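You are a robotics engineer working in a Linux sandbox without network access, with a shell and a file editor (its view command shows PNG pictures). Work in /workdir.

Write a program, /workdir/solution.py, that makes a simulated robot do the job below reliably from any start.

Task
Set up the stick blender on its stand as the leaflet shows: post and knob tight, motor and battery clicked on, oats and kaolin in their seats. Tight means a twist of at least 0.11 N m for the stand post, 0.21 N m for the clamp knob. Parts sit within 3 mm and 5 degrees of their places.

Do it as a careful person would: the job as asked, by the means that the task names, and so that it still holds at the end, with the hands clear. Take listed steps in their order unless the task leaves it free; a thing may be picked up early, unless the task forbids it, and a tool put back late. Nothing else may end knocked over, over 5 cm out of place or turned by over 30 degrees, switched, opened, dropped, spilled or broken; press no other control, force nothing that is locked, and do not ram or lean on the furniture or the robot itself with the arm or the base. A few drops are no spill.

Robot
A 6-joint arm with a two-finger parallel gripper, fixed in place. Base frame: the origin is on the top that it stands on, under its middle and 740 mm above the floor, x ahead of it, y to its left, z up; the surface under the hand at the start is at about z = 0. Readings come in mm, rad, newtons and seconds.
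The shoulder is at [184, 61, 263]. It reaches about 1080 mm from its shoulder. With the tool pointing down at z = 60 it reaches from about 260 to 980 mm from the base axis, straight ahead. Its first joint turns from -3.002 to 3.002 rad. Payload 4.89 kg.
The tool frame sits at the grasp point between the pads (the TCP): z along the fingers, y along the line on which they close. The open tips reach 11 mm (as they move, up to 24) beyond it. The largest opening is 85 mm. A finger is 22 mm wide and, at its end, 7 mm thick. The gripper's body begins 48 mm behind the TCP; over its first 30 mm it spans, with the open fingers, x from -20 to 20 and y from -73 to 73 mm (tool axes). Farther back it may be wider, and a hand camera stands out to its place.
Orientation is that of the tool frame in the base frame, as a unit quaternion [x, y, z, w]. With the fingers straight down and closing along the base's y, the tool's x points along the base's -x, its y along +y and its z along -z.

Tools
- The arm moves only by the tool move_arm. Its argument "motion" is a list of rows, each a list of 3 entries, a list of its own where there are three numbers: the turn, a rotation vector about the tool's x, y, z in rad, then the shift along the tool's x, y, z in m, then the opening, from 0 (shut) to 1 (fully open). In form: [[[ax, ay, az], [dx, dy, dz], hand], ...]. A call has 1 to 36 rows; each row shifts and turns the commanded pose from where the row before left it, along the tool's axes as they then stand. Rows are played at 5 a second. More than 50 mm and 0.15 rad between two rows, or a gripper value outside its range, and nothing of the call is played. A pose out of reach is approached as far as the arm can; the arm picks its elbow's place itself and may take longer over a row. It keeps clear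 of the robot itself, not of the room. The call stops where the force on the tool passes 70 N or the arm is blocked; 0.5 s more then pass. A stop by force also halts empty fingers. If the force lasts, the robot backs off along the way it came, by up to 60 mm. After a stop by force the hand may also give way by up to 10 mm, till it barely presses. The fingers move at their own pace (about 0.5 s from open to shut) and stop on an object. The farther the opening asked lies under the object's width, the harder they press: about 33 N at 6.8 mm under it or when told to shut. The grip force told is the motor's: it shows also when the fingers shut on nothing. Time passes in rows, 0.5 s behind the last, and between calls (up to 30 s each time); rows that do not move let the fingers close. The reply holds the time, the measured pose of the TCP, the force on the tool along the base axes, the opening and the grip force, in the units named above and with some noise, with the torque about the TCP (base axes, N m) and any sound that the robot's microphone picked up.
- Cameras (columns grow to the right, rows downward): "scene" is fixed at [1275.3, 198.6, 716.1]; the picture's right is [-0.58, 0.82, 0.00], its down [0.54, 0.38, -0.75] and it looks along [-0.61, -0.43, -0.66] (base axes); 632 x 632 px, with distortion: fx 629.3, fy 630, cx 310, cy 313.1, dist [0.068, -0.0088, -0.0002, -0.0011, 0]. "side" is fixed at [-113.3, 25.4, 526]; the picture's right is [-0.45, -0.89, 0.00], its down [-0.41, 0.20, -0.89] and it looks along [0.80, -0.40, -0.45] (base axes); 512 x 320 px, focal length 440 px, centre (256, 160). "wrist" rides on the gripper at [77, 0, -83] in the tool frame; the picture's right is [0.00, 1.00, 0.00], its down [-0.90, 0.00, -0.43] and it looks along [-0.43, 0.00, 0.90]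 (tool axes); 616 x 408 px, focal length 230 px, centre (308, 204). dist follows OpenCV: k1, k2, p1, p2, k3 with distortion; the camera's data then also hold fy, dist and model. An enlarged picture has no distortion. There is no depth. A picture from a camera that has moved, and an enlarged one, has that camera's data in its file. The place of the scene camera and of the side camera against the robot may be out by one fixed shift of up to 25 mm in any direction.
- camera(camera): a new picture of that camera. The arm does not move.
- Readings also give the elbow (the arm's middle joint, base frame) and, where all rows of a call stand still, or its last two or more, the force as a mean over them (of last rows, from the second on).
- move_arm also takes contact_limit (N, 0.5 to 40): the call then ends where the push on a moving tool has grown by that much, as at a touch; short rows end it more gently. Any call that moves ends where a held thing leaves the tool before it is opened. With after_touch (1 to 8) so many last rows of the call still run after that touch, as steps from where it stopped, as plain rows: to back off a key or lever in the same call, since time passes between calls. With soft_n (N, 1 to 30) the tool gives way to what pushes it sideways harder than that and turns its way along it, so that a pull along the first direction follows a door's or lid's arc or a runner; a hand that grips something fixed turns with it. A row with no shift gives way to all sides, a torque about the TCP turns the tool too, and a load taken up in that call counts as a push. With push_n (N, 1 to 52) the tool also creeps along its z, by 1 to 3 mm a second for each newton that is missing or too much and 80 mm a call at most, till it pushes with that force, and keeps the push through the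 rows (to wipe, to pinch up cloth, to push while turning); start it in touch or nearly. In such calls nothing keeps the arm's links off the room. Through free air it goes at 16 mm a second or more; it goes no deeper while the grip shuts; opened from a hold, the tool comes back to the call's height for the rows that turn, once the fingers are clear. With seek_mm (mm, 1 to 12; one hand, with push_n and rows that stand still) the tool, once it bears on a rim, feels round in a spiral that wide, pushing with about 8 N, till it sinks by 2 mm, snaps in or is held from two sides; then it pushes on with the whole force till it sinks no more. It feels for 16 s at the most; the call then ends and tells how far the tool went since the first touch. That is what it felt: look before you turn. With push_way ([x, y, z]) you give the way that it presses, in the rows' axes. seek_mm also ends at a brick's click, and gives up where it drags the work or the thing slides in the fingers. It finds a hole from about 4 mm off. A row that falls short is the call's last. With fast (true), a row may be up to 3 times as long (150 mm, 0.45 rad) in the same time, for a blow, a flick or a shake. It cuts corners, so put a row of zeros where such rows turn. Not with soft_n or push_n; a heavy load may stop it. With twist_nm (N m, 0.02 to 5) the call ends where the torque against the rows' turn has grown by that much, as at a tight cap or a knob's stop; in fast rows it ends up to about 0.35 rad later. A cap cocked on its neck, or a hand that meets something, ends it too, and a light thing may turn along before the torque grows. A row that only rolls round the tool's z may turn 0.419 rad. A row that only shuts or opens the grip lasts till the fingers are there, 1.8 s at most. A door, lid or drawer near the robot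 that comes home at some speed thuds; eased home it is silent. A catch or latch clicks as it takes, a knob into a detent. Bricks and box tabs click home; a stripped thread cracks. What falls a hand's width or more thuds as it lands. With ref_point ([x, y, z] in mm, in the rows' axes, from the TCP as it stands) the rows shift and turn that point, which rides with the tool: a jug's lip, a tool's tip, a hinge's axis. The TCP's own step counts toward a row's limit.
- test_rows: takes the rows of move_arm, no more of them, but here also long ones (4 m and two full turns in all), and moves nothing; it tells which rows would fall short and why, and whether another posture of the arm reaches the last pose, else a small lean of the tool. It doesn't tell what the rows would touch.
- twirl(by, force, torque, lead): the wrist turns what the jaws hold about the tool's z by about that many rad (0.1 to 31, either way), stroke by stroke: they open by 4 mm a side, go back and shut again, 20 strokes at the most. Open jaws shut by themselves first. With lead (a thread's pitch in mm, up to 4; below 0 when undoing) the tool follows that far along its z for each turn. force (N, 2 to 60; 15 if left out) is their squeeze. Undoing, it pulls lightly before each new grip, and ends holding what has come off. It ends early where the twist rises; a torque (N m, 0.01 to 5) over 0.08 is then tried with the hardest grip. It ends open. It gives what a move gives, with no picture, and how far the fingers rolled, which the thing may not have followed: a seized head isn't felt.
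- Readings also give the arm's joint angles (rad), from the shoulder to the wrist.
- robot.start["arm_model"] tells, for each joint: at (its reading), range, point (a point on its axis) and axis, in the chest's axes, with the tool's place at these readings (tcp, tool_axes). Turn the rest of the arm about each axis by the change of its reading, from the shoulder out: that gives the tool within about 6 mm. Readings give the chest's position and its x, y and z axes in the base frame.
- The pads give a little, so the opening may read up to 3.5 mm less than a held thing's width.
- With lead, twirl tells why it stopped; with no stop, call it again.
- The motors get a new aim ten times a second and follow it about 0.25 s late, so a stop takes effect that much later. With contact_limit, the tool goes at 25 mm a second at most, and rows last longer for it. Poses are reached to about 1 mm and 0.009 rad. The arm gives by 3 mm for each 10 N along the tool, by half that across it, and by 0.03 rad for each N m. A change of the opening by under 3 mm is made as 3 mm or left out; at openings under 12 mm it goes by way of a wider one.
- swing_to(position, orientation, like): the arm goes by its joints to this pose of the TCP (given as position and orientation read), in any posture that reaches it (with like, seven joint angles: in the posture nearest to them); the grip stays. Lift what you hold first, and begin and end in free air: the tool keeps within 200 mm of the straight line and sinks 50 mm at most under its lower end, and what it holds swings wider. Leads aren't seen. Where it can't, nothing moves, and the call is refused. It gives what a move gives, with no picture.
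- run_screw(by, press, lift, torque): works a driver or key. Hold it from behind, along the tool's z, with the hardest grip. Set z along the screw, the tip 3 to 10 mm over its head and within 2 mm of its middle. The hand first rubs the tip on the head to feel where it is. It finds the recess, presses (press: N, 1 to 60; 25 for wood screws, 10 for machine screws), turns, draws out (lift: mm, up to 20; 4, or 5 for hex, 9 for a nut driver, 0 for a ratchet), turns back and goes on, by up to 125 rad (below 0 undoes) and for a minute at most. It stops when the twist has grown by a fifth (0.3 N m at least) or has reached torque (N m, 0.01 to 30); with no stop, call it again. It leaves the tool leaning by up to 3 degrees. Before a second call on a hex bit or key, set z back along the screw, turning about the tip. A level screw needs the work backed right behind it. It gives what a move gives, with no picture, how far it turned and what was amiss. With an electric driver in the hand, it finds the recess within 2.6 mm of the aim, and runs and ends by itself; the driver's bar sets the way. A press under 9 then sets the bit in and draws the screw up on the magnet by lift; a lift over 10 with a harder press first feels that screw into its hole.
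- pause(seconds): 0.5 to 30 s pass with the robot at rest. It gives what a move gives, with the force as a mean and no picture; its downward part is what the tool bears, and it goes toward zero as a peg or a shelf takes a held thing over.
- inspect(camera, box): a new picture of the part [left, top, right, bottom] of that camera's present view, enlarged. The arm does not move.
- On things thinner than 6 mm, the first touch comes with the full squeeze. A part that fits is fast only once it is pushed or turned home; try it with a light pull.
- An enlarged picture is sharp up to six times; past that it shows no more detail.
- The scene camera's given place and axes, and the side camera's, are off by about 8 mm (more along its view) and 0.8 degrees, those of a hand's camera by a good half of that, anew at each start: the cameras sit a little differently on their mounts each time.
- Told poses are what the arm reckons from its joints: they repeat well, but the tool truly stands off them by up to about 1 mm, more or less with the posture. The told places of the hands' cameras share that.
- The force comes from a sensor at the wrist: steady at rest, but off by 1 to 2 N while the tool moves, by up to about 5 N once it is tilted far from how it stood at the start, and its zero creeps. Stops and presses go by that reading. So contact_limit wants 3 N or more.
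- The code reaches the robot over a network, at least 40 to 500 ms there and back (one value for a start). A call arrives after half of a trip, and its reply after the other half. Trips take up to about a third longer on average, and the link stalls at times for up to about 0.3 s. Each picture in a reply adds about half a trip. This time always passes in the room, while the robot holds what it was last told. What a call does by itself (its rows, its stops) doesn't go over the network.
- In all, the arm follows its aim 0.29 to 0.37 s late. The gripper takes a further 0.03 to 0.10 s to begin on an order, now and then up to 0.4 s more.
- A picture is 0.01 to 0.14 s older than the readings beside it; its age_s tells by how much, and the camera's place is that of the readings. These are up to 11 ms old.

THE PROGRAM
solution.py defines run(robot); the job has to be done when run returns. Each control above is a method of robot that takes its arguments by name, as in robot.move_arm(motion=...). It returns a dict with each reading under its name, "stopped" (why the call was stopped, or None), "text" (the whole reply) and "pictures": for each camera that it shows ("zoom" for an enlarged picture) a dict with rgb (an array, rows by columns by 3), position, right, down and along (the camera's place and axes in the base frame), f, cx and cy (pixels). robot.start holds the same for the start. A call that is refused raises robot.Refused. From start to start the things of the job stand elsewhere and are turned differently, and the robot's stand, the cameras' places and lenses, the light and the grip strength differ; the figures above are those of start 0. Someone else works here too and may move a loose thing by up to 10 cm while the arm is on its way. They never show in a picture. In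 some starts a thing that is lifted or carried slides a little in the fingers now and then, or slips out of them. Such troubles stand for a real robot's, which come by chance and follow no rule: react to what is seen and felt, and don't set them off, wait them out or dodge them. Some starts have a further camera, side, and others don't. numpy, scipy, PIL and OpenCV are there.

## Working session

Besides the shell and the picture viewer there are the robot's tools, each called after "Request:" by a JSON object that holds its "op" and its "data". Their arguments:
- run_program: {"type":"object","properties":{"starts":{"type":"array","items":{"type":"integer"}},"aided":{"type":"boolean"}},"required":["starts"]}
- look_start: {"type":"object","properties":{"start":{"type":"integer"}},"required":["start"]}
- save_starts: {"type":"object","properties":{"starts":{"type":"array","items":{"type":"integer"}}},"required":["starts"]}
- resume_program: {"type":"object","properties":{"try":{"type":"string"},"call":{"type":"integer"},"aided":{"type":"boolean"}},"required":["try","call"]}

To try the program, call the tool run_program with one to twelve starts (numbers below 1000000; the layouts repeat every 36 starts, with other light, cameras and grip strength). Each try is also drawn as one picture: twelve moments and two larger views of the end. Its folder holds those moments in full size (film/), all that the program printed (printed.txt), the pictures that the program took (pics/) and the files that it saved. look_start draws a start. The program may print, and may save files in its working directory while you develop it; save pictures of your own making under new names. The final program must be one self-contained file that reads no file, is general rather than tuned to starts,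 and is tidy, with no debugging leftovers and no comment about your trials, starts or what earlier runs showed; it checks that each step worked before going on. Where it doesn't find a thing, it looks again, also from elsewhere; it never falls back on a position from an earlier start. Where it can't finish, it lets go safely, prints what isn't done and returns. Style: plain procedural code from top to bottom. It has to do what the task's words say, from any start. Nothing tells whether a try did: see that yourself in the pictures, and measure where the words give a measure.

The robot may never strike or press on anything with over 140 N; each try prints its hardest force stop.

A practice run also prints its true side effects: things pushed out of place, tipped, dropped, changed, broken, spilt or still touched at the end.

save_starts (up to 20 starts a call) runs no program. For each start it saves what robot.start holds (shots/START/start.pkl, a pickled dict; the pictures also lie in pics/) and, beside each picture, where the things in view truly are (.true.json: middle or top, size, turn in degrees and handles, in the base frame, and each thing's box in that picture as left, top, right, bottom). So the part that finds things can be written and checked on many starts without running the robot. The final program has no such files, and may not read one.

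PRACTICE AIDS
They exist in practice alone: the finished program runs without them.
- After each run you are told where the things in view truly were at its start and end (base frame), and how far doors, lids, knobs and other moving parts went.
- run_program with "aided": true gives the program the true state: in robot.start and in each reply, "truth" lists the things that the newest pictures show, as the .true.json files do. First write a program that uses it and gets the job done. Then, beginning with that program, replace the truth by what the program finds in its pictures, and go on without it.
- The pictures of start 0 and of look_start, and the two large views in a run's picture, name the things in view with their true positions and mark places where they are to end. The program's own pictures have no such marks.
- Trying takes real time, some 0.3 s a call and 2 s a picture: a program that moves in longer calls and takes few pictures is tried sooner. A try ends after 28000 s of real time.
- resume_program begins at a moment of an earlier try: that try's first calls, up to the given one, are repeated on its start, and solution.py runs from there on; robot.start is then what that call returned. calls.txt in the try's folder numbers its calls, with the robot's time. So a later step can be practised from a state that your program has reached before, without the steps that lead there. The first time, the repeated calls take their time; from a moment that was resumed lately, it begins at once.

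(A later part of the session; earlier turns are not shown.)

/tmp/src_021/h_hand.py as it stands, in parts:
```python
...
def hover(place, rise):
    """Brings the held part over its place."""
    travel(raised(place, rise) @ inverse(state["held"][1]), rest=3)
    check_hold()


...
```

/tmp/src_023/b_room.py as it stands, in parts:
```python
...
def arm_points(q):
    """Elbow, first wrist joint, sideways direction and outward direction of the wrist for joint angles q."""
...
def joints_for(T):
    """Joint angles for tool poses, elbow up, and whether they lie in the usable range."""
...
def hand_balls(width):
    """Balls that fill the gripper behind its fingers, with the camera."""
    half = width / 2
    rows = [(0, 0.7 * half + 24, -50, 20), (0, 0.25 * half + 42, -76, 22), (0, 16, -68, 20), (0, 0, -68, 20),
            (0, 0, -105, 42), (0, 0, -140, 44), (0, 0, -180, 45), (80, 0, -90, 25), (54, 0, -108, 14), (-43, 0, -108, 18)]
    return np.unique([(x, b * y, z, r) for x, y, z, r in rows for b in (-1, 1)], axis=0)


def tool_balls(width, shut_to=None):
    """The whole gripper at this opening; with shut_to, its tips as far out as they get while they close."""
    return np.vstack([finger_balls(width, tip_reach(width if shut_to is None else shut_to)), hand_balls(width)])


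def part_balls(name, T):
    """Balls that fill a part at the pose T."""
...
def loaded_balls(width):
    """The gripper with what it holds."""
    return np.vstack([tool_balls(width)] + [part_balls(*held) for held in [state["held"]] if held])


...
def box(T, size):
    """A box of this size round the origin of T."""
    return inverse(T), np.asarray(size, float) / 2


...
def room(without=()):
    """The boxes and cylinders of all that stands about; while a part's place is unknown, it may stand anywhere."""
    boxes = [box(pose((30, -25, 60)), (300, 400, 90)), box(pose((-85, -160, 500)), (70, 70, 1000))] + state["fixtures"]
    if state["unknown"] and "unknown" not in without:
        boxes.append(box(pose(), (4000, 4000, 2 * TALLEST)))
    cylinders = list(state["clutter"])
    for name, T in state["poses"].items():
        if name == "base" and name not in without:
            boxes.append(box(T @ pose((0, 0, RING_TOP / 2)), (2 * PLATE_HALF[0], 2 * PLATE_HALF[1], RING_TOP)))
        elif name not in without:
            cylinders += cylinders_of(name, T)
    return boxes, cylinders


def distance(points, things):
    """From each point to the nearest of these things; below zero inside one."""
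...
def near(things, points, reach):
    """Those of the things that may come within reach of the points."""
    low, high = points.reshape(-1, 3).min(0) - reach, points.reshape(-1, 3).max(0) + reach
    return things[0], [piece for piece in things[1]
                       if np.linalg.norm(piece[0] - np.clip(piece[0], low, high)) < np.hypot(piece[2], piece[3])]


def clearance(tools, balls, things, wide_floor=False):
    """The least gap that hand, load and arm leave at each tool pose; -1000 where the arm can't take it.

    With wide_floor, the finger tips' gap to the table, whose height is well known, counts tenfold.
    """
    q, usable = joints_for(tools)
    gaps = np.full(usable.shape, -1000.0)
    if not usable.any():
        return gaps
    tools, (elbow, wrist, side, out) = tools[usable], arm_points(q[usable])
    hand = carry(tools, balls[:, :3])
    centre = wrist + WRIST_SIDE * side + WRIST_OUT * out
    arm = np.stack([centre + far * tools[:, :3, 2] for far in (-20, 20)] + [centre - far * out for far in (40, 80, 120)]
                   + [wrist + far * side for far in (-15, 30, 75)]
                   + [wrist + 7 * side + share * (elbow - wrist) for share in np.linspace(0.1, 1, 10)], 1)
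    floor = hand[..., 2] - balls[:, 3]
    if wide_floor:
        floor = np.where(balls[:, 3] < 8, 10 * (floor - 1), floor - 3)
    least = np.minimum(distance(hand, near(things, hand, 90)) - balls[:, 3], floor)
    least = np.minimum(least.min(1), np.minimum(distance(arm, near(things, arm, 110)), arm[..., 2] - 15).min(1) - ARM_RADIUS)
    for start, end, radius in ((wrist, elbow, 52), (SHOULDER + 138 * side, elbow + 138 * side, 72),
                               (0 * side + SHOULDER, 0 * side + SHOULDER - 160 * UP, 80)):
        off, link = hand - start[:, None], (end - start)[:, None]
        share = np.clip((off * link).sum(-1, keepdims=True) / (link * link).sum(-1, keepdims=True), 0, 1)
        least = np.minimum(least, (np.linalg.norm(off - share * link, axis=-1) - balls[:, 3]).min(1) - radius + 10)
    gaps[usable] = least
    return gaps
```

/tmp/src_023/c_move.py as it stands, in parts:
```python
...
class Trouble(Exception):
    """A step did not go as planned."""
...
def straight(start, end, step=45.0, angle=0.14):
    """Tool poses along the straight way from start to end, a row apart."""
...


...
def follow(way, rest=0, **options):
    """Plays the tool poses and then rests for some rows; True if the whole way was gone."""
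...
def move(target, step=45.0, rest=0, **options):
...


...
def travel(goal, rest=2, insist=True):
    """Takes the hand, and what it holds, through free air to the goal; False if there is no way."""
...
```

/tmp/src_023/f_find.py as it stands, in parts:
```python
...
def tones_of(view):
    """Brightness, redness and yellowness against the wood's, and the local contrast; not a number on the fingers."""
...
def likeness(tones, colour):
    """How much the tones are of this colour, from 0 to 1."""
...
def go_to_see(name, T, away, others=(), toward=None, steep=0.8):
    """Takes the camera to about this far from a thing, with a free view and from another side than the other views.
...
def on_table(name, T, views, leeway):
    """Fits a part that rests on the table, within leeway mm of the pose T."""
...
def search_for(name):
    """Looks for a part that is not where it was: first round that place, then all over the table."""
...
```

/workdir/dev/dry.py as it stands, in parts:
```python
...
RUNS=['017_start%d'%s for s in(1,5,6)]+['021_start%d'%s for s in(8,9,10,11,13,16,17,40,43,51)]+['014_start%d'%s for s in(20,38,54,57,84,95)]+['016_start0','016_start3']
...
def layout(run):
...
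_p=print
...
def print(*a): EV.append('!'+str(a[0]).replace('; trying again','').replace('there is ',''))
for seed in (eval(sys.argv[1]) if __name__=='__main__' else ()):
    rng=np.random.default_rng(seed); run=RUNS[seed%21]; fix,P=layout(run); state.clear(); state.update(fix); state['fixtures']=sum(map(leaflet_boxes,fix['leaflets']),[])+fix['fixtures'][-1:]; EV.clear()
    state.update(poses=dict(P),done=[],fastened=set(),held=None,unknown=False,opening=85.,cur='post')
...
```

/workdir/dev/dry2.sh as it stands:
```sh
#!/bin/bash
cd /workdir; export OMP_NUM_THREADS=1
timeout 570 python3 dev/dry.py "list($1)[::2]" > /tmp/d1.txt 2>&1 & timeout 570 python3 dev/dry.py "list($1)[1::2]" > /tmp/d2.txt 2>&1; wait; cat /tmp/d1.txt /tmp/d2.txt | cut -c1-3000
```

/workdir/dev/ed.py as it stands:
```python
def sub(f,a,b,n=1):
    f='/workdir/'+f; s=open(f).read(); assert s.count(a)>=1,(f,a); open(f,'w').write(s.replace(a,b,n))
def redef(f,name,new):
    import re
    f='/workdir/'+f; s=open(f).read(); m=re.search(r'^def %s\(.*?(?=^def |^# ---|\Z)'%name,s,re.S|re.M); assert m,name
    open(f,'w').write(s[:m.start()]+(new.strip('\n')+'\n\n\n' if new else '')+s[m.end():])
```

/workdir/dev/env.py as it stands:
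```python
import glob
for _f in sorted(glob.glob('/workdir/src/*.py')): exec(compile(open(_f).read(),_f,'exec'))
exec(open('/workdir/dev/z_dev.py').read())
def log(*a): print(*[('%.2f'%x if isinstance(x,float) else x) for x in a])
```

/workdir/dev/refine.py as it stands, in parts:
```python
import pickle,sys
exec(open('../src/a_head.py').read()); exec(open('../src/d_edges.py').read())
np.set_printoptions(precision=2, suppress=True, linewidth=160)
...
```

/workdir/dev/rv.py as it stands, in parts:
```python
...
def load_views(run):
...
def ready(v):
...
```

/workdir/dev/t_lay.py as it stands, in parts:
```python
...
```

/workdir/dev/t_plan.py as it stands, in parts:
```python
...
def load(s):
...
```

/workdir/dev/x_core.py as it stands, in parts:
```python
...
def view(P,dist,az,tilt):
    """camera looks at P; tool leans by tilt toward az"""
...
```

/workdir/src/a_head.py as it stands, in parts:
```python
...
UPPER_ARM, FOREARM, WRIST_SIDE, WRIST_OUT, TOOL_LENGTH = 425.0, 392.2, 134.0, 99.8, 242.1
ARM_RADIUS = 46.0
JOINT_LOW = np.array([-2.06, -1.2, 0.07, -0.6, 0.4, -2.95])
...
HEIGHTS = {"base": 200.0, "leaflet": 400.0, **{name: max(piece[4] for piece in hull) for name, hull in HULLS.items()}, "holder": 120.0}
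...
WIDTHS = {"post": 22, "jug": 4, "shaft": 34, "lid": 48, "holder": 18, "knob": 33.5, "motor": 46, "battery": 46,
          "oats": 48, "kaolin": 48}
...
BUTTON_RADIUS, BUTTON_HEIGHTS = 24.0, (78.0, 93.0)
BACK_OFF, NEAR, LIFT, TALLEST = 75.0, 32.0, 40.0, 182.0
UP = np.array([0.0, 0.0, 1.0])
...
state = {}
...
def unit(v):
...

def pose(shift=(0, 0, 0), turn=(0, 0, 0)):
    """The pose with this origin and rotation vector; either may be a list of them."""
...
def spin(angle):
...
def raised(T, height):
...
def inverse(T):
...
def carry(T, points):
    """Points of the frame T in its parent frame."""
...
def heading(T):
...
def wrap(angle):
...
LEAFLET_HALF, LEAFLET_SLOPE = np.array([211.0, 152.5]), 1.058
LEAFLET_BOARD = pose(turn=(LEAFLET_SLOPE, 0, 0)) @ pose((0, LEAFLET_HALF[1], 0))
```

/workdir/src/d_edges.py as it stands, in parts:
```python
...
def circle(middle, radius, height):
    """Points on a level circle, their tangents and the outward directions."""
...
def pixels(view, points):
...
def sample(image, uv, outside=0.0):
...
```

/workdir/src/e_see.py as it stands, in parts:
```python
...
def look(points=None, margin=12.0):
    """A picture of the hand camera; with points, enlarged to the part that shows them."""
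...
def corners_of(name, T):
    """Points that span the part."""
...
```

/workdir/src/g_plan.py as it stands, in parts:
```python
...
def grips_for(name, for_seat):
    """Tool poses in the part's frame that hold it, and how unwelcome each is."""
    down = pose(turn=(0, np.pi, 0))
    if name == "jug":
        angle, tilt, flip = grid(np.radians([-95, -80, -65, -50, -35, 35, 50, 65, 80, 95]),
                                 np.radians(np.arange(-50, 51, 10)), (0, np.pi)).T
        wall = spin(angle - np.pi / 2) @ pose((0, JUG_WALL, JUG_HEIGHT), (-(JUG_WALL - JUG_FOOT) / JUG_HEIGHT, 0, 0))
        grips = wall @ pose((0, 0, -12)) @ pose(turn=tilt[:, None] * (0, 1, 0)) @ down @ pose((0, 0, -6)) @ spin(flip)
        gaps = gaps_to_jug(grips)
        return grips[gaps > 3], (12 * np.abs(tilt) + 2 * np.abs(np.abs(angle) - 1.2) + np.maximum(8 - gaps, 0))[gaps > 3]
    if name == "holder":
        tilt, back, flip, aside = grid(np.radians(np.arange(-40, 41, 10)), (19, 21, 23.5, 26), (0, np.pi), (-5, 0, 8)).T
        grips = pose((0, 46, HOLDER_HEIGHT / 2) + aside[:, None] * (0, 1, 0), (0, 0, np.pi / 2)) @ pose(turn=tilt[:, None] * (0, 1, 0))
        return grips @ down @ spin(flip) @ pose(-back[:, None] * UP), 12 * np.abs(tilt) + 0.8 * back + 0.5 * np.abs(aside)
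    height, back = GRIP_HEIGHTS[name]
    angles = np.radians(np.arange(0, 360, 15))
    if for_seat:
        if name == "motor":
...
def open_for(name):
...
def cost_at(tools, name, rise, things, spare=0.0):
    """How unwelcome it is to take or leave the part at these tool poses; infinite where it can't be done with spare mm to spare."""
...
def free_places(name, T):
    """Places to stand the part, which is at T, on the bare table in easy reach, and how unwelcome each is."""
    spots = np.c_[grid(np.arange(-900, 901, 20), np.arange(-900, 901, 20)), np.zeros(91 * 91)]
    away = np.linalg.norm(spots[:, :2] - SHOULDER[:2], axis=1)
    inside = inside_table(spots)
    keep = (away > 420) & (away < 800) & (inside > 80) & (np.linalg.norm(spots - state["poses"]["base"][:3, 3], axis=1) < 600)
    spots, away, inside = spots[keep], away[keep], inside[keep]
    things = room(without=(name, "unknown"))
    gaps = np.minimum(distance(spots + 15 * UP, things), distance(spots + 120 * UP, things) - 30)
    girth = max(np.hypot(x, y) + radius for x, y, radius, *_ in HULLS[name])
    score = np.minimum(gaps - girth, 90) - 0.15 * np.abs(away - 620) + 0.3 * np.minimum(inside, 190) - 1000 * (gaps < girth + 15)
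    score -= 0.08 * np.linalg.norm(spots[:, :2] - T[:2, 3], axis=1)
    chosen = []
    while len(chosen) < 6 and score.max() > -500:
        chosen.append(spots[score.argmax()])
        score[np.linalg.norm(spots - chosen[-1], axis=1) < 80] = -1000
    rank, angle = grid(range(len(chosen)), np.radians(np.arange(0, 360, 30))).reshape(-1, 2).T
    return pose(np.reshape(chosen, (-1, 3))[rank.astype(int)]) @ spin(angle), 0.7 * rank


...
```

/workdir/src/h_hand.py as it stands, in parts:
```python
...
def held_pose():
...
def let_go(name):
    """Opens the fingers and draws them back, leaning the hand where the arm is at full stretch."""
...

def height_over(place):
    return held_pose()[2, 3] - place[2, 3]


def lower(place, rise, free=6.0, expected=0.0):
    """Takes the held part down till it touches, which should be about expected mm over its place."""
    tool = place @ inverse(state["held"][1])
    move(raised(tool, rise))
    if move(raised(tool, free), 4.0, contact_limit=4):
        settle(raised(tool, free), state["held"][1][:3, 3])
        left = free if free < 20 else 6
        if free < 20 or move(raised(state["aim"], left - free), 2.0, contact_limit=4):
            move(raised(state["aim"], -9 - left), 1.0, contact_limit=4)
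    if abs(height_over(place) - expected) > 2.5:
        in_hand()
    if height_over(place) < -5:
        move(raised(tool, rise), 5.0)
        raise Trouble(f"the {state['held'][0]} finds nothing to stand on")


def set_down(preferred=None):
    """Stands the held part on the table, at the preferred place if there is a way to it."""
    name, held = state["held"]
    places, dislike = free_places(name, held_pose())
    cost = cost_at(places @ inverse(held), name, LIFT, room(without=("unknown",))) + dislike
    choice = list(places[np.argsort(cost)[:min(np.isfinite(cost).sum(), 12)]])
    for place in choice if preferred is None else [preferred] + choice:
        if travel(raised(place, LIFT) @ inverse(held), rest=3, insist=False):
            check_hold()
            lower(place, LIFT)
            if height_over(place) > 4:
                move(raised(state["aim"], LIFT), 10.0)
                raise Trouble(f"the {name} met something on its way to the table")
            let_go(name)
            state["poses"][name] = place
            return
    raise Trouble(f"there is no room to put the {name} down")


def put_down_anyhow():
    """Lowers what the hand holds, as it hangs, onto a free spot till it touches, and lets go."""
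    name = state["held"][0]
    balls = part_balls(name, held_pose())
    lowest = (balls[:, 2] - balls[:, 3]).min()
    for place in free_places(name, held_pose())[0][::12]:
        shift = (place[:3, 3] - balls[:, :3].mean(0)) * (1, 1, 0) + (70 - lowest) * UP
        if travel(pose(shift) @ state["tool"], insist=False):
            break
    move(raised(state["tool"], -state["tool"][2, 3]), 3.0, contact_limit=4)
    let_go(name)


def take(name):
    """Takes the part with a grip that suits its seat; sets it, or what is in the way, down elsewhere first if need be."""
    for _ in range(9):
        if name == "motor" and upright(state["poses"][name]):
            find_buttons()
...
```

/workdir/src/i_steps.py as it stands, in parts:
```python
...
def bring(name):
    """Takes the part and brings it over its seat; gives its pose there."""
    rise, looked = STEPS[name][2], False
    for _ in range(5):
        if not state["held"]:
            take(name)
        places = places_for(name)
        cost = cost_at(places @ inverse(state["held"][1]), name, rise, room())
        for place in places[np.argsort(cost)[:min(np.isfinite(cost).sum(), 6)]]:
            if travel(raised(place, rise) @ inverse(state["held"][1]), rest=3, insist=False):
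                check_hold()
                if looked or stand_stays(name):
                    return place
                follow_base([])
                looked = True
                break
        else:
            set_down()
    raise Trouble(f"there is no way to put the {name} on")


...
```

View /tmp/b.png

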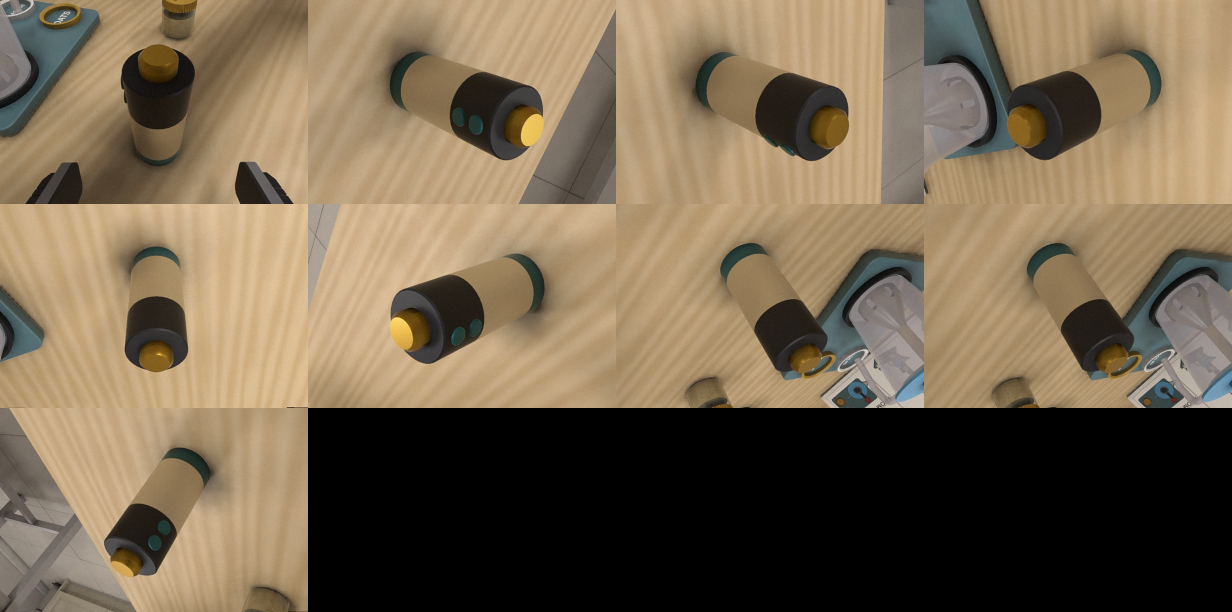

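```bash
cd /workdir; cat > dev/t_btn2.py <<'E'
exec(open('/workdir/dev/rv.py').read())
angles = np.radians(np.arange(0, 360, 2)); outward = np.c_[np.cos(angles), np.sin(angles), 0 * angles]
for d in sorted(glob.glob('/workdir/runs/02[1-3]_start*')):
    run=os.path.basename(d)
    if not os.path.exists(d+'/views.pkl') or not os.path.exists(d+'/state.pkl'): continue
    V=load_views(run); out=[]
    for v in V:
        if v['who']=='find_buttons' and 'motor' in v['truth']:
            v=ready(v); t=v['truth']['motor']; T=pose((t[0],t[1],0))
            state['poses']=v['poses']
            tones=tones_of(v); sight=unit((v['at']-T[:3,3])*(1,1,0)); front=outward@sight>0.3
            S=np.array([sample(tones,pixels(v,T[:3,3]+BUTTON_RADIUS*outward+(h+o)*UP),np.nan) for h in BUTTON_HEIGHTS for o in(-2,0,2)])
            band=np.nanmedian(np.array([sample(tones,pixels(v,T[:3,3]+23*outward[front]+h*UP),np.nan) for h in range(75,100,3)]).reshape(-1,4),0)
            old=np.where(front,likeness(S,'green').mean(0),0); g=np.where(front,np.median(band[1]-S[...,1],0),0)
            true=np.radians(t[3]-90); k=np.nanargmax(g); c=np.cos(true-np.arctan2(sight[1],sight[0]))
            out.append('c%.1f old%.1f g%.2f%s'%(c,np.nanmax(old),g[k],' e%.0f'%np.degrees(wrap(np.angle((np.where(g>g[k]/2,g,0)*np.exp(1j*angles)).sum())-true)) if c>0.2 else ''))
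    if out: print(run[4:],'; '.join(out))
E
python3 dev/t_btn2.py 2>&1 | cut -c1-260
```

```text
start10 c0.0 old0.0 g0.05; c0.0 old0.0 g0.05; c0.0 old0.0 g0.04; c0.0 old0.0 g0.05; c0.0 old0.0 g0.05; c0.0 old0.0 g0.04; c0.0 old0.0 g0.05; c0.0 old0.0 g0.05; c0.0 old0.0 g0.04; c0.0 old0.0 g0.05; c0.0 old0.0 g0.05; c0.0 old0.0 g0.05; c0.0 old0.0 g0.05; c0.0 
start11 c-0.5 old0.0 g0.03; c0.3 old0.9 g0.64 e9; c0.9 old1.0 g0.73 e1
start13 c-0.1 old0.0 g0.03; c0.6 old1.0 g0.74 e0; c1.0 old1.0 g0.69 e0
start17 c-0.1 old0.2 g0.08; c0.6 old0.8 g0.66 e6; c1.0 old0.9 g0.51 e3
start8 c0.2 old0.6 g0.59 e10; c0.8 old1.0 g0.65 e1; c0.8 old1.0 g0.66 e1
start9 c-0.0 old0.0 g0.04; c-0.8 old0.0 g0.02; c-0.1 old0.0 g0.02; c0.6 old0.8 g0.58 e-6; c0.9 old1.0 g0.78 e-3
start18 c0.0 old0.0 g0.03; c0.9 old0.4 g0.63 e-0; c0.4 old0.5 g0.61 e-6; c-1.0 old0.0 g0.02; c-0.6 old0.0 g0.01; c0.8 old0.4 g0.58 e0; c-0.5 old0.0 g0.04; c-0.5 old0.0 g0.04; c0.9 old0.7 g0.63 e0
start19 c-0.2 old0.0 g0.04; c0.6 old1.0 g0.72 e4; c1.0 old1.0 g0.74 e1
start48 c0.2 old0.5 g0.31; c0.6 old0.5 g0.58 e1; c1.0 old1.0 g0.64 e2
start50 c-0.3 old0.0 g0.04; c0.4 old1.0 g0.74 e7; c1.0 old1.0 g0.59 e0
start52 c-0.0 old0.0 g0.03; c1.0 old0.9 g0.64 e0
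start79 c-0.3 old0.0 g0.03; c0.5 old0.9 g0.68 e2; c1.0 old1.0 g0.63 e-2
start82 c-0.0 old0.0 g0.05; c0.3 old0.7 g0.56 e-7; c-0.9 old0.1 g0.08; c-0.4 old0.0 g0.05; c1.0 old0.9 g0.67 e0
start87 c0.2 old0.5 g0.54 e9; c-0.4 old0.0 g0.04; c0.3 old0.7 g0.63 e-7; c0.9 old0.8 g0.72 e1
```

```bash
cd /workdir; cat > /tmp/p.py <<'E'
exec(open('/workdir/dev/ed.py').read())
redef('src/h_hand.py','find_buttons','''
def buttons_in(view, T):
    """The side on which a picture shows the motor's buttons, greener than the band round them; or None."""
    angles = np.radians(np.arange(0, 360, 2))
    outward = np.c_[np.cos(angles), np.sin(angles), 0 * angles]
    front = outward[outward @ unit((view["at"] - T[:3, 3]) * (1, 1, 0)) > 0.3]
    spots = T[:3, 3] + BUTTON_RADIUS * front + np.add.outer(BUTTON_HEIGHTS, (-2, 0, 2)).reshape(-1, 1, 1) * UP
    redness = sample(tones_of(view), pixels(view, spots), np.nan)[..., 1]
    green = np.median(redness, 0) < np.nanmedian(redness) - 0.28
    return unit(front[green].sum(0)) if green.sum() > 3 else None


def find_buttons():
    """Looks round the standing motor till its buttons show, and turns its frame toward them."""
    T, views, toward = state["poses"]["motor"], [], None
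    for _ in range(9):
        go_to_see("motor", T, 260, views if toward is None else (), toward, steep=0.5)
        views.append(look(corners_of("motor", T), 25))
        T, share = on_table("motor", T, views[-1:], 6)
        if share < 0.3:
            search_for("motor")
            raise Trouble("the motor is not where it was")
        seen_before, toward = toward is not None, buttons_in(views[-1], T)
        if toward is not None and (seen_before or toward @ unit((views[-1]["at"] - T[:3, 3]) * (1, 1, 0)) > 0.85):
            state["poses"]["motor"] = pose(T[:3, 3]) @ spin(np.arctan2(toward[1], toward[0]))
            return
    raise Trouble("the motor's buttons are not to be seen")
''')
sub('src/a_head.py','ARM_RADIUS = 46.0','WRIST_RADIUS, FOREARM_RADIUS = 46.0, 62.0')
sub('src/b_room.py','''    arm = np.stack([centre + far * tools[:, :3, 2] for far in (-20, 20)] + [centre - far * out for far in (40, 80, 120)]
                   + [wrist + far * side for far in (-15, 30, 75)]
                   + [wrist + 7 * side + share * (elbow - wrist) for share in np.linspace(0.1, 1, 10)], 1)
''','''    joints = [centre + far * tools[:, :3, 2] for far in (-20, 20)] + [centre - far * out for far in (40, 80, 120)]
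    joints += [wrist + far * side for far in (-15, 30, 75)]
    forearm = [wrist + 7 * side + share * (elbow - wrist) for share in np.linspace(0, 1, 11)]
    arm, radii = np.stack(joints + forearm, 1), np.repeat((WRIST_RADIUS, FOREARM_RADIUS), (len(joints), len(forearm)))
''')
sub('src/b_room.py','''np.minimum(distance(arm, near(things, arm, 110)), arm[..., 2] - 15).min(1) - ARM_RADIUS)''','''(np.minimum(distance(arm, near(things, arm, 120)), arm[..., 2] - 8) - radii).min(1))''')
sub('src/b_room.py','box(pose((-85, -160, 500)), (70, 70, 1000))','box(pose((-85, -160, 500)), (50, 50, 1000))')
sub('src/g_plan.py','np.radians(np.arange(-50, 51, 10)), (0, np.pi)).T\n        wall','np.radians([-50, -45, *range(-40, 41, 10), 45, 50]), (0, np.pi)).T\n        wall')
sub('src/g_plan.py','grips[gaps > 3], (12 * np.abs(tilt) + 2 * np.abs(np.abs(angle) - 1.2) + np.maximum(8 - gaps, 0))[gaps > 3]','grips[gaps > 2], (12 * np.abs(tilt) + 2 * np.abs(np.abs(angle) - 1.2) + np.maximum(8 - gaps, 0))[gaps > 2]')
sub('src/g_plan.py','''    spots, away, inside = spots[keep]''','''    for leaflet in state["leaflets"]:
        keep &= carry(inverse(leaflet), spots)[:, 1] < -60
    spots, away, inside = spots[keep]''')
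sub('src/h_hand.py','''    move(raised(tool, rise))
    if move(raised(tool, free), 4.0''','''    move(raised(tool, max(rise, state["tool"][2, 3] - tool[2, 3])))
    if move(raised(tool, free), 4.0''')
redef('src/h_hand.py','put_down_anyhow','''
def put_down_anyhow():
    """Lowers what the hand holds, as it hangs, onto a free spot till it touches, and lets go."""
    name, things = state["held"][0], room(without=("unknown",))
    balls = part_balls(name, held_pose())
    under = np.r_[balls[:, :2].mean(0), (balls[:, 2] - balls[:, 3]).min()]
    places, dislike = free_places(name, held_pose())
    tools = places @ pose(-under) @ state["tool"]
    cost = cost_at(raised(tools, 10), name, 60, things) + dislike
    for tool in tools[np.argsort(cost)[:min(np.isfinite(cost).sum(), 12)]]:
        if travel(raised(tool, 70), insist=False):
            break
    way = straight(state["tool"], raised(state["tool"], -state["tool"][2, 3]), 3.0)
    free = np.cumprod(clearance(way, hand_balls(WIDTHS[name]), things) > -2).sum()
    follow(way[:max(free, 1)], contact_limit=4)
    let_go(name)
''')
sub('src/i_steps.py','''            if travel(raised(place, rise) @ inverse(state["held"][1]), rest=3, insist=False):
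''','''            goals = raised(place @ inverse(state["held"][1]), rise + np.array([30, 15, 0]))
            goals = goals[(clearance(goals, loaded_balls(WIDTHS[name]), room()) > 0) & (joints_for(goals)[0][:, 2] > 0.15) | (0, 0, 1) > 0]
            if travel(goals[0], rest=3, insist=False):
''')
E
python3 /tmp/p.py; grep -n "ARM_RADIUS" src/*.py dev/*.py | cut -c1-80; grep -n '"green"' src/*.py | cut -c1-100
```

```text
src/a_head.py:18:WRIST_RADIUS, FOREARM_RADIUS = 46.0, 62.0
src/b_room.py:153:    arm, radii = np.stack(joints + forearm, 1), np.repeat((WRI
src/a_head.py:99:    "teal": ((-0.3, -0.35, -0.3), (0.6, 0.12, 0.07)), "green": ((-0.9, -0.62, -0.27
src/a_head.py:129:    "motor": [(7, "green"), (30, "odd"), (55, "odd"), (79, "black"), (96, "black")
src/a_head.py:131:    "battery": [(6, "green"), (20, "black"), (38, "black")],
```

```bash
cd /workdir; cat > /tmp/p.py <<'E'
exec(open('/workdir/dev/ed.py').read())
sub('src/i_steps.py','''            goals = raised(place @ inverse(state["held"][1]), rise + np.array([30, 15, 0]))
            goals = goals[(clearance(goals, loaded_balls(WIDTHS[name]), room()) > 0) & (joints_for(goals)[0][:, 2] > 0.15) | (0, 0, 1) > 0]
            if travel(goals[0], rest=3, insist=False):
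''','''            if hover(place, rise):
''')
sub('src/h_hand.py','''def height_over(place):''','''def hover(place, rise):
    """Takes the held part over the place, if need be only rise mm high but else with room to slide; False if there is no way."""
    goals = raised(place @ inverse(state["held"][1]), rise + np.array([30, 15, 0]))
    roomy = clearance(goals, loaded_balls(state["reply"]["grip_width"]), room(without=("unknown",))) > 3
    roomy &= joints_for(goals)[0][:, 2] > 0.2
    return any(travel(goal, rest=3, insist=False) for goal in [*goals[:2][roomy[:2]][:1], goals[2]])


def height_over(place):''')
sub('src/h_hand.py','''        if travel(raised(place, LIFT) @ inverse(held), rest=3, insist=False):''','''        if hover(place, LIFT):''')
E
python3 /tmp/p.py; dev/build.sh z_dev.py; cat dev/env.py; time dev/dry2.sh "range(21)"
```

```text
import glob
for _f in sorted(glob.glob('/workdir/src/*.py')): exec(compile(open(_f).read(),_f,'exec'))
exec(open('/workdir/dev/z_dev.py').read())
def log(*a): print(*[('%.2f'%x if isinstance(x,float) else x) for x in a])
0 L1 jug[2 ]; Traceback (most recent call last):
  File "/workdir/dev/dry.py", line 85, in <module>
    try: do_step(n); state['done'].append(n)
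         ~~~~~~~^^^
  File "/workdir/src/i_steps.py", line 267, in do_step
    put_on(name, slack)
    ~~~~~~^^^^^^^^^^^^^
  File "/workdir/src/i_steps.py", line 220, in put_on
    place = bring(name)
  File "/workdir/src/i_steps.py", line 200, in bring
    take(name)
    ~~~~^^^^^^
  File "/workdir/src/h_hand.py", line 200, in take
    part, grip, halt = plan_take(name)
                       ~~~~~~~~~^^^^^^
  File "/workdir/src/g_plan.py", line 151, in plan_take
    plan = plan_halt(name, spare, due=True)
  File "/workdir/src/g_plan.py", line 127, in plan_halt
    spots, dislike = free_places(name, T)
                     ~~~~~~~~~~~^^^^^^^^^
  File "/workdir/src/g_plan.py", line 104, in free_places
    while len(chosen) < 6 and score.max() > -500:
                              ~~~~~~~~~^^
    return umr_maximum(a, axis, None, out, keepdims, initial, where)
ValueError: zero-size array to reduction operation maximum which has no identity
Traceback (most recent call last):
  File "/workdir/dev/dry.py", line 85, in <module>
    try: do_step(n); state['done'].append(n)
         ~~~~~~~^^^
  File "/workdir/src/i_steps.py", line 267, in do_step
    put_on(name, slack)
    ~~~~~~^^^^^^^^^^^^^
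  File "/workdir/src/i_steps.py", line 220, in put_on
    place = bring(name)
  File "/workdir/src/i_steps.py", line 200, in bring
    take(name)
    ~~~~^^^^^^
  File "/workdir/src/h_hand.py", line 200, in take
    part, grip, halt = plan_take(name)
                       ~~~~~~~~~^^^^^^
  File "/workdir/src/g_plan.py", line 151, in plan_take
    plan = plan_halt(name, spare, due=True)
  File "/workdir/src/g_plan.py", line 127, in plan_halt
    spots, dislike = free_places(name, T)
                     ~~~~~~~~~~~^^^^^^^^^
  File "/workdir/src/g_plan.py", line 104, in free_places
    while len(chosen) < 6 and score.max() > -500:
                              ~~~~~~~~~^^
ValueError: zero-size array to reduction operation maximum which has no identity
real	0m21.353s
user	0m21.949s
sys	0m0.467s
```

```bash
cd /workdir; cat > /tmp/t.py <<'E'
import sys; sys.argv=['x','()']
__name__='x'
exec(open('/workdir/dev/dry.py').read())
for r in RUNS:
    fix,P=layout(r); _p(r[9:],[(*map(int,T[:2,3]),int(np.degrees(heading(T)))) for T in fix['leaflets']],*map(int,P['base'][:2,3]))
E
python3 /tmp/t.py
```

```text
1 [(748, -507, -179), (136, -429, 179)] 805 -247
5 [(753, -446, -179), (113, -607, 11), (1042, -590, 127)] 732 -186
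6 [(821, -454, -179), (203, -602, 20)] 787 -304
8 [(763, -450, -179), (133, -370, -179)] 747 -267
9 [(655, -446, 179), (32, -373, -179)] 637 -250
10 [(655, -493, -179), (34, -418, 179), (-390, -494, -179)] 655 -144
11 [(630, -497, 179), (33, -420, 179)] 713 -312
13 [(669, -446, 178), (33, -372, -179)] 678 -289
16 [(734, -442, -177), (132, -372, 179), (-277, -445, 179)] 754 -314
17 [(613, -499, -179), (-14, -418, 179)] 647 -337
40 [(661, -495, -179), (33, -421, 179)] 632 -283
43 [(903, -476, 178), (182, -421, 179), (-160, -499, 173)] 810 -332
51 [(148, -788, 135), (-228, -299, 135)] 237 -634
20 [(707, -491, 179), (89, -412, -179), (-310, -484, 179)] 700 -233
38 [(617, -503, 178), (-11, -426, 179), (-405, -501, -160)] 600 -336
54 [(660, -498, -178), (33, -419, 179), (-338, -493, -179)] 658 -345
57 [(606, -495, 179), (-15, -415, -179), (-390, -491, 179)] 580 -346
84 [(715, -470, -177), (135, -418, 179), (-395, -488, 179)] 766 -321
95 [(663, -491, 179), (129, -416, -179), (-276, -485, -179)] 751 -307
0 [(662, -503, -179), (104, -678, 19)] 708 -347
3 [(703, -500, 179), (75, -655, 17)] 700 -349
```

```bash
cd /workdir; cat > /tmp/p.py <<'E'
exec(open('/workdir/dev/ed.py').read())
sub('src/g_plan.py','''    for leaflet in state["leaflets"]:
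        keep &= carry(inverse(leaflet), spots)[:, 1] < -60
''','')
sub('src/g_plan.py','''    chosen = []
    while len(chosen) < 6 and score.max() > -500:''','''    score -= 100 * np.any([carry(inverse(leaflet), spots)[:, 1] > -50 for leaflet in state["leaflets"]], 0)
    chosen = []
    while len(chosen) < 6 and score.max(initial=-1000) > -500:''')
sub('dev/dry.py',"fix,P=layout(run); state.clear();","fix,P=layout(run); fix['leaflets']=[T for T in fix['leaflets'] if abs(wrap(heading(T)-heading(fix['leaflets'][0])))<0.4]+[pose((130,-420,0))@spin(np.pi)]*(run[:3] in('016','017') and run[9:]!='1' and run[9:]!='3'); state.clear();")
E
python3 /tmp/p.py; time dev/dry2.sh "range(21)"
```

```text
0 L1 jug[2 ]; .; .; .; 8 L16 jug[2 ]; .; 12 L15 oats[2 ]; .; 16 L21 motor[3 ]; .; 3 L8 motor[3 ]; .; .; .; 11 L7 jug[2 ] knob[0 !no way to take the knob FAIL]; 13 L20 motor[3 ]; .; 17 L12 motor[3 ]; 19 L0 oats[2 ]; 
real	9m30.035s
user	13m53.915s
sys	0m2.485s
```

```bash
cd /workdir; cat > dev/t_k7.py <<'E'
exec(open('/workdir/dev/env.py').read())
st=pickle.load(open('/tmp/dry_11.pkl','rb')); state.update(st); state['held']=None
print([T[:2,3] for T in state['leaflets']], state['poses']['knob'][:3,3], state['table'][0][:2,3], state['table'][1])
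grips,cost=grips_for('knob',False); tools=state['poses']['knob']@grips; things=room(without=('knob',))
balls=tool_balls(open_for('knob'),WIDTHS['knob'])
def worst(tools):
    return np.min([clearance(raised(tools@pose((0,0,-b)),h),balls,things,True) for b,h in((0,0),(75,0),(0,40),(25,0),(50,0))],0)
def detail(T):
    q=joints_for(T)[0]; e,w,s,o=arm_points(q); c=w+134*s+99.8*o; z=T[:3,2]; hand=carry(T,balls[:,:3])
    out=[]
    for tag,p,r in(('hand',hand,balls[:,3]),('joints',np.array([c+f*z for f in(-20,20)]+[c-f*o for f in(40,80,120)]+[w+f*s for f in(-15,30,75)]),46),('fore',w+7*s+np.linspace(0,1,11)[:,None]*(e-w),62)):
        D=np.array([distance(p,([b],[]))-r for b in things[0]]); i,j=np.unravel_index(D.argmin(),D.shape); out.append('%s %.0f box%d pt%d'%(tag,D.min(),i,j))
    return out
g=worst(tools)
for k in np.argsort(-g)[:6]: print('%.1f'%g[k],tools[k][:3,2],tools[k][:3,1],joints_for(tools[k])[0],detail(tools[k]))
E
python3 dev/t_k7.py; grep -n "leant" runs/023_start79/log.txt | cut -c1-220
```

```text
[array([ 903.91, -476.69]), array([ 182.09, -421.83]), array([-160.35, -499.82])] [ 648.3  -637.92    0.  ] [ 277.2  -297.63] [398.12 899.18]
-10.9 [ 0. -0. -1.] [0.97 0.26 0.  ] [-0.98  1.2   0.77  1.97  1.57  0.33] ['hand -4 box11 pt22', 'joints -11 box2 pt1', 'fore -7 box5 pt2']
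-10.9 [-0.  0. -1.] [-0.5  -0.87  0.  ] [-0.98  1.2   0.77  1.97  1.57  2.68] ['hand -9 box11 pt34', 'joints -11 box2 pt1', 'fore -7 box5 pt2']
-10.9 [ 0. -0. -1.] [0.5  0.87 0.  ] [-0.98  1.2   0.77  1.97  1.57 -0.46] ['hand -8 box11 pt23', 'joints -11 box2 pt1', 'fore -7 box5 pt2']
-10.9 [ 0. -0. -1.] [0.71 0.71 0.  ] [-0.98  1.2   0.77  1.97  1.57 -0.2 ] ['hand -1 box2 pt26', 'joints -11 box2 pt1', 'fore -7 box5 pt2']
-10.9 [ 0. -0. -1.] [0.87 0.5  0.  ] [-0.98  1.2   0.77  1.97  1.57  0.07] ['hand -1 box2 pt26', 'joints -11 box2 pt1', 'fore -7 box5 pt2']
-10.9 [-0. -0. -1.] [ 0.97 -0.26  0.  ] [-0.98  1.2   0.77  1.97  1.57  0.85] ['hand -8 box2 pt34', 'joints -11 box2 pt1', 'fore -7 box5 pt2']
379: 750.5 move<approach [ 646.4 -634.5   63.8] F [-0.74, 0.58, 1.28] T [-0.09, -0.08, 0.0] w 48.50  the forearm leant on something, up to 30 N
381: 752.7 move<settle [ 646.2 -634.6   63.9] F [-0.65, 0.64, 1.25] T [-0.05, -0.09, 0.0] w 48.50  the forearm leant on something, up to 29 N
384: 754.5 recover<h [ 646.1 -634.7   63.8] F [-0.66, 0.61, 1.26] T [-0.08, -0.08, -0.01] w 48.50  the forearm leant on something, up to 27 N
392: 756.3 set_opening<approach [ 646.  -634.8   63.8] F [-0.71, 0.63, 1.29] T [-0.04, -0.11, 0.01] w 48.50  the forearm leant on something, up to 27 N
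393: 758.3 travel<approach [ 635.8 -626.2   96.7] F [-0.32, 1.32, 0.53] T [-0.13, -0.03, -0.03] w 48.50  the forearm leant on something, up to 26 N
396: 763.2 move<approach [ 642.6 -631.8   58.7] F [-1.04, 1.4, 0.84] T [-0.21, -0.21, -0.01] w 48.50  the forearm leant on something, up to 22 N
398: 765.4 move<settle [ 642.5 -631.8   58.7] F [-1.18, 1.5, 0.79] T [-0.21, -0.17, -0.01] w 48.50  the forearm leant on something, up to 21 N
399: 766.8 move<settle [ 642.7 -632.7   59.4] F [-1.16, 1.39, 0.57] T [-0.17, -0.14, -0.02] w 48.50  the forearm leant on something, up to 20 N
400: 768.3 move<settle [ 643.1 -632.6   59.7] F [-0.92, 1.38, 0.52] T [-0.21, -0.19, -0.01] w 48.50  the forearm leant on something, up to 16 N
401: 769.8 move<settle [ 642.5 -631.8   58.8] F [-0.13, 1.05, 1.05] T [-0.12, -0.02, -0.02] w 48.50  the forearm leant on something, up to 13 N
403: 772.7 move<grasp [ 645.4 -634.8   25.2] F [-0.94, 0.36, 0.98] T [0.01, -0.11, 0.02] w 48.50  the forearm leant on something, up to 33 N | hardest press of base, trunk or arm so far: 33 N
```

```bash
cd /workdir; sed -n 372,408p runs/023_start79/log.txt | sed -E 's/ +/ /g; s/T \[[^]]*\]//; s/F \[[^]]*\]//' | cut -c1-170; cat dev/t_arm.py
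```

```text
 733.9 plan knob None 0.12
 733.9 plan knob None 0.11
 733.9 plan knob pick [ 647.49 -636.73 25.79] [ 0.12 -0.12 -0.98] place [ 870.32 -387.39 204.29] [ 0.09 -0.15 -0.98] 0.10
 739.8 set_opening<approach [ 753. -372.8 331.2]   w 48.50 
 745.6 travel<approach [ 638.7 -628.5 100.3]   w 48.50 
 745.6 fit on_table knob share 0.61 at [ 648.95 -638.3 0. ] moved [-0.25 0.14 0. ] turn [0. 0. 0.]
 747.4 move<approach [ 638.7 -628.5 100.4]   w 48.50 
 750.5 move<approach [ 646.4 -634.5 63.8]   w 48.50 the forearm leant on something, up to 30 N
 750.5 fit on_table knob share 0.66 at [ 649.06 -638.3 0. ] moved [ 0.11 -0. 0. ] turn [0. 0. 0.]
 752.7 move<settle [ 646.2 -634.6 63.9]   w 48.50 the forearm leant on something, up to 29 N
 752.7 PRINT the arm does not get to its aim; trying again
 752.7 ## recover knob
 754.5 recover<h [ 646.1 -634.7 63.8]   w 48.50 the forearm leant on something, up to 27 N
 754.5 plan knob None 0.06
 754.5 plan knob None 0.11
 754.5 plan knob None 0.11
 754.5 plan knob None 0.06
 754.5 plan knob None 0.12
 754.5 plan knob None 0.12
 754.5 plan knob pick [ 646.97 -636.21 28.74] [ 0.12 -0.12 -0.98] place [ 870.04 -386.96 207.24] [ 0.09 -0.15 -0.98] 0.10
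 756.3 set_opening<approach [ 646. -634.8 63.8]   w 48.50 the forearm leant on something, up to 27 N
 758.3 travel<approach [ 635.8 -626.2 96.7]   w 48.50 the forearm leant on something, up to 26 N
 758.3 fit on_table knob share 0.62 at [ 648.99 -638.11 0. ] moved [-0.07 0.19 0. ] turn [0. 0. 0.]
 760.1 move<approach [ 635.8 -626.2 96.6]   w 48.50 
 763.2 move<approach [ 642.6 -631.8 58.7]   w 48.50 the forearm leant on something, up to 22 N
 763.2 fit on_table knob share 0.63 at [ 648.99 -638.45 0. ] moved [-0. -0.34 0. ] turn [0. 0. 0.]
 765.4 move<settle [ 642.5 -631.8 58.7]   w 48.50 the forearm leant on something, up to 21 N
 766.8 move<settle [ 642.7 -632.7 59.4]   w 48.50 the forearm leant on something, up to 20 N
 768.3 move<settle [ 643.1 -632.6 59.7]   w 48.50 the forearm leant on something, up to 16 N
 769.8 move<settle [ 642.5 -631.8 58.8]   w 48.50 the forearm leant on something, up to 13 N
 769.8 SETTLE left [1.02 0.11 1.3 ] [-0.26 1.16 -0.12] aim [-1.07 0.29 -2.82] [-0. -0. -0.]
 772.7 move<grasp [ 645.4 -634.8 25.2]   w 48.50 the forearm leant on something, up to 33 N | hardest press of base, trunk or arm so far: 33 N
 774.0 set_opening<grasp [ 645.4 -634.8 25.2]   w 41.10 hardest press of base, trunk or arm so far: 33 N
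 775.6 set_opening<grasp [ 645.3 -634.7 25.4]   w 32.90 hardest press of base, trunk or arm so far: 33 N
 778.5 move<grasp [ 645.4 -635.5 65.5]   w 32.90 hardest press of base, trunk or arm so far: 33 N
 778.5 fit in_hand knob share 0.63 at [ 649.11 -639.15 40.23] moved [-0.03 0.03 0.3 ] turn [-0. 0. 0.]
 778.5 fit in_hand knob share 0.60 at [ 650.1 -640.16 39.43] moved [ 0.97 -0.99 -0.5 ] turn [-1.76 -1.75 -0. ]
exec(open('/workdir/dev/rv.py').read())
for run,t,p in(('023_start50',992.8,(1061.4,-65.8,54.8)),('023_start79',750.5,(646.4,-634.5,63.8)),('023_start79',750.5,(635.8,-626.2,96.7)),('023_start87',1388.1,(477.9,-539.8,58.))):
    V=load_views(run); v=min(V,key=lambda v:abs(v['t']-t)); state['poses']=v['poses']; T=v['tool'].copy(); T[:3,3]=p
    q=joints_for(T)[0]; e,w,s,o=arm_points(q); c=w+WRIST_SIDE*s+WRIST_OUT*o; print(run,'q',q,'z',T[:3,2],'\n elbow',e,'wrist',w,'side',s,'out',o,'centre',c)
    th=room()
    for nm,P in dict(fore=w+7*s+np.linspace(0,1,41)[:,None]*(e-w),w1=w+np.arange(-15,76,10.)[:,None]*s,w2=c-np.arange(0,130,10.)[:,None]*o).items():
        ds=[distance(P,([b],[])) for b in th[0]]+[distance(P,([],cylinders_of(n,U))) for n,U in state['poses'].items() if n!='base']+[P[:,2]]
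        names=['box%d'%k for k in range(len(th[0]))]+[n for n in state['poses'] if n!='base']+['table']; k=np.argmin([d.min() for d in ds]); print('  ',nm,names[k],'%.1f'%ds[k].min(),'at',ds[k].argmin(),P[ds[k].argmin()])
    print('  leaf',[(l[:2,3],round(np.degrees(heading(l)),1)) for l in state['leaflets']])
```

```bash
cd /workdir; sed -i "s/('023_start87',1388.1,(477.9,-539.8,58.))/('023_start79',772,(645.4,-634.8,25.2))/" dev/t_arm.py; python3 dev/t_arm.py 2>&1 | tail -21 | cut -c1-200
```

```text
   w1 shaft 80.0 at 0 [ 849.98 -206.93  248.37]
   w2 jug 145.4 at 12 [866.52 -57.62 241.79]
  leaf [(array([ 762.13, -447.49]), np.float64(-179.6)), (array([ 132.53, -372.67]), np.float64(-179.9))]
023_start79 q [-0.99  1.05  1.03  2.26  1.54 -0.2 ] z [ 0.13 -0.13 -0.98] 
 elbow [ 261.85 -307.98  475.19] wrist [ 449.57 -594.4   284.02] side [ 0.84  0.55 -0.  ] out [ 0.54 -0.82  0.18] centre [ 615.47 -603.07  301.85]
   fore box5 49.3 at 4 [ 436.65 -561.92  303.13]
   w1 box5 45.7 at 0 [ 437.03 -602.62  284.02]
   w2 box2 77.5 at 0 [ 615.47 -603.07  301.85]
  leaf [(array([ 905.39, -475.92]), np.float64(178.4)), (array([ 183.72, -421.95]), np.float64(179.9)), (array([-185.37, -496.15]), np.float64(179.7))]
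023_start79 q [-1.    0.97  1.09  2.24  1.53 -0.21] z [ 0.13 -0.13 -0.98] 
 elbow [ 251.04 -294.97  502.  ] wrist [ 439.02 -585.2   316.93] side [ 0.84  0.54 -0.  ] out [ 0.53 -0.83  0.18] centre [ 604.87 -594.77  334.75]
   fore box5 64.2 at 1 [ 440.19 -574.14  321.56]
   w1 box5 56.9 at 0 [ 426.43 -593.35  316.93]
   w2 box11 98.2 at 0 [ 604.87 -594.77  334.75]
  leaf [(array([ 905.39, -475.92]), np.float64(178.4)), (array([ 183.72, -421.95]), np.float64(179.9)), (array([-185.37, -496.15]), np.float64(179.7))]
023_start79 q [-0.99  1.11  1.02  2.29  1.54 -0.2 ] z [ 0.12 -0.12 -0.99] 
 elbow [ 267.85 -317.92  453.66] wrist [ 450.4  -597.16  247.46] side [ 0.84  0.55 -0.  ] out [ 0.54 -0.83  0.16] centre [ 616.43 -606.24  263.86]
   fore box5 35.7 at 6 [ 428.88 -551.45  278.39]
   w1 box5 42.5 at 0 [ 437.85 -605.37  247.46]
   w2 box2 69.4 at 0 [ 616.43 -606.24  263.86]
  leaf [(array([ 905.39, -475.92]), np.float64(178.4)), (array([ 183.72, -421.95]), np.float64(179.9)), (array([-185.37, -496.15]), np.float64(179.7))]
```

```bash
cd /workdir; python3 dev/t_arm.py 2>&1 | head -4 | cut -c1-200; ls runs/023_start79/film | head -20; python3 - <<'E'
import cv2,numpy as np
a=cv2.imread('/workdir/runs/023_start79/film.png'); print(a.shape)
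E
```

```text
023_start50 q [-0.24  1.55  0.08  1.96  1.41 -1.23] z [ 0.35  0.08 -0.93] 
 elbow [ 472.97 -100.11  270.74] wrist [ 853.51 -192.35  248.37] side [ 0.24  0.97 -0.  ] out [ 0.92 -0.22  0.33] centre [976.78 -84.35 280.87]
   fore shaft 61.1 at 7 [ 788.56 -169.41  252.29]
   w1 shaft 80.0 at 0 [ 849.98 -206.93  248.37]
00_0s.png
01_39s.png
02_96s.png
03_130s.png
04_199s.png
05_252s.png
06_433s.png
07_538s.png
08_746s.png
09_1003s.png
10_1305s.png
11_1381s.png
(1000, 1280, 3)
```

View /workdir/runs/023_start79/film/08_746s.png

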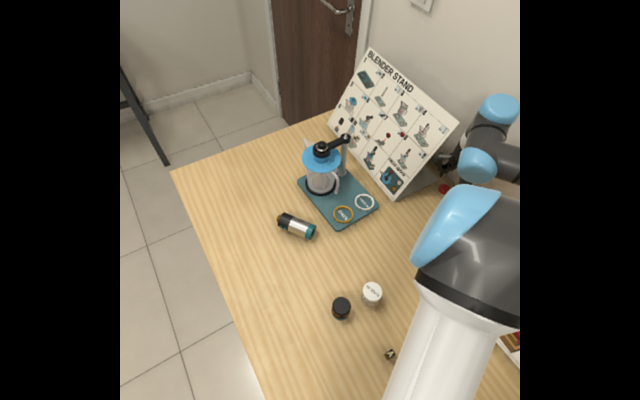

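```bash
cd /workdir; cat > /tmp/t.py <<'E'
exec(open('/workdir/dev/rv.py').read())
for s in (79,50,82,87,19):
    V=load_views('023_start%d'%s); t=V[-1]['truth']
    print(s,[(k[:22],v) for k,v in t.items() if k not in HEIGHTS and 'block' not in k and ('leaf' in k or 'card' in k or v[2]>60)])
    print('   fit',[carry(l@LEAFLET_BOARD,[(0,0,0)])[0] for l in state['leaflets']])
import json
for f in glob.glob('/workdir/shots/7/pics/*.true.json'):
    for t in json.load(open(f)) if isinstance(json.load(open(f)),list) else json.load(open(f)).get('things',[]):
        if 'leaf' in t['name']: print(t)
E
python3 /tmp/t.py | cut -c1-420
```

```text
79 [('soap stamp leaflet', array([ 157., -521.,  133.,  178.,    0.])), ('blender stand leaflet', array([ 902., -571.,  133.,  178.,    0.])), ('light switch rocker', array([1000., -686.,  453.,    0.,    0.]))]
   fit [array([ 903.33, -550.71,  132.88]), array([ 183.55, -496.77,  132.88]), array([-185.73, -570.97,  132.88])]
50 [('blender stand leaflet', array([ 762., -543.,  133., -180.,    0.])), ('soap stamp leaflet', array([ 135., -467.,  133.,  180.,    0.])), ('light switch rocker', array([ 950., -636.,  453.,    0.,    0.]))]
   fit [array([ 762.65, -522.31,  132.88]), array([ 132.63, -447.49,  132.88])]
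82 [('soap stamp leaflet', array([  35., -517.,  133.,  180.,    0.])), ('blender stand leaflet', array([ 655., -592.,  133.,  180.,    0.])), ('light switch rocker', array([ 850., -686.,  453.,    0.,    0.]))]
   fit [array([ 655.32, -569.48,  132.88]), array([  33.33, -496.48,  132.88]), array([-343.66, -569.37,  132.88])]
87 [('blender stand leaflet', array([  83., -855.,  133.,  135.,    0.])), ('light switch rocker', array([  152., -1050.,   453.,     0.,     0.])), ('soap stamp leaflet', array([-305., -355.,  133.,  135.,    0.]))]
   fit [array([  96.67, -840.98,  132.88]), array([-306.13, -352.05,  132.88])]
19 [('soap stamp leaflet', array([  85., -467.,  133.,  180.,    0.])), ('blender stand leaflet', array([ 705., -542.,  133.,  180.,    0.])), ('light switch rocker', array([ 900., -636.,  453.,    0.,    0.]))]
   fit [array([ 704.19, -520.67,  132.88]), array([  83.71, -441.57,  132.88]), array([-292.94, -517.26,  132.88])]
```

```bash
cd /workdir; cat > /tmp/t.py <<'E'
exec(open('/workdir/dev/rv.py').read())
V=load_views('023_start79'); ims=[]
for v in [v for v in V if v['who']=='overlook'][2:6]:
    v=ready(v); im=v['rgb'][:,:,::-1].copy()
    for l in state['leaflets']:
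        c=carry(l@LEAFLET_BOARD,np.array([(-1,-1,0),(1,-1,0),(1,1,0),(-1,1,0)])*(*LEAFLET_HALF,0))
        if ((c-v['at'])@v['axes'][:,2]>20).all(): cv2.polylines(im,[np.int32(pixels(v,c))],True,(0,0,255),1)
    p=np.array([[449.6,-594.4,284]])
    if ((p-v['at'])@v['axes'][:,2]>20).all(): cv2.circle(im,tuple(np.int32(pixels(v,p)[0])),5,(255,0,0),2)
    ims.append(im)
cv2.imwrite('/tmp/b.png',np.vstack([np.hstack(ims[:2]),np.hstack(ims[2:])]))
E
python3 /tmp/t.py
```

```text
(no output)
```

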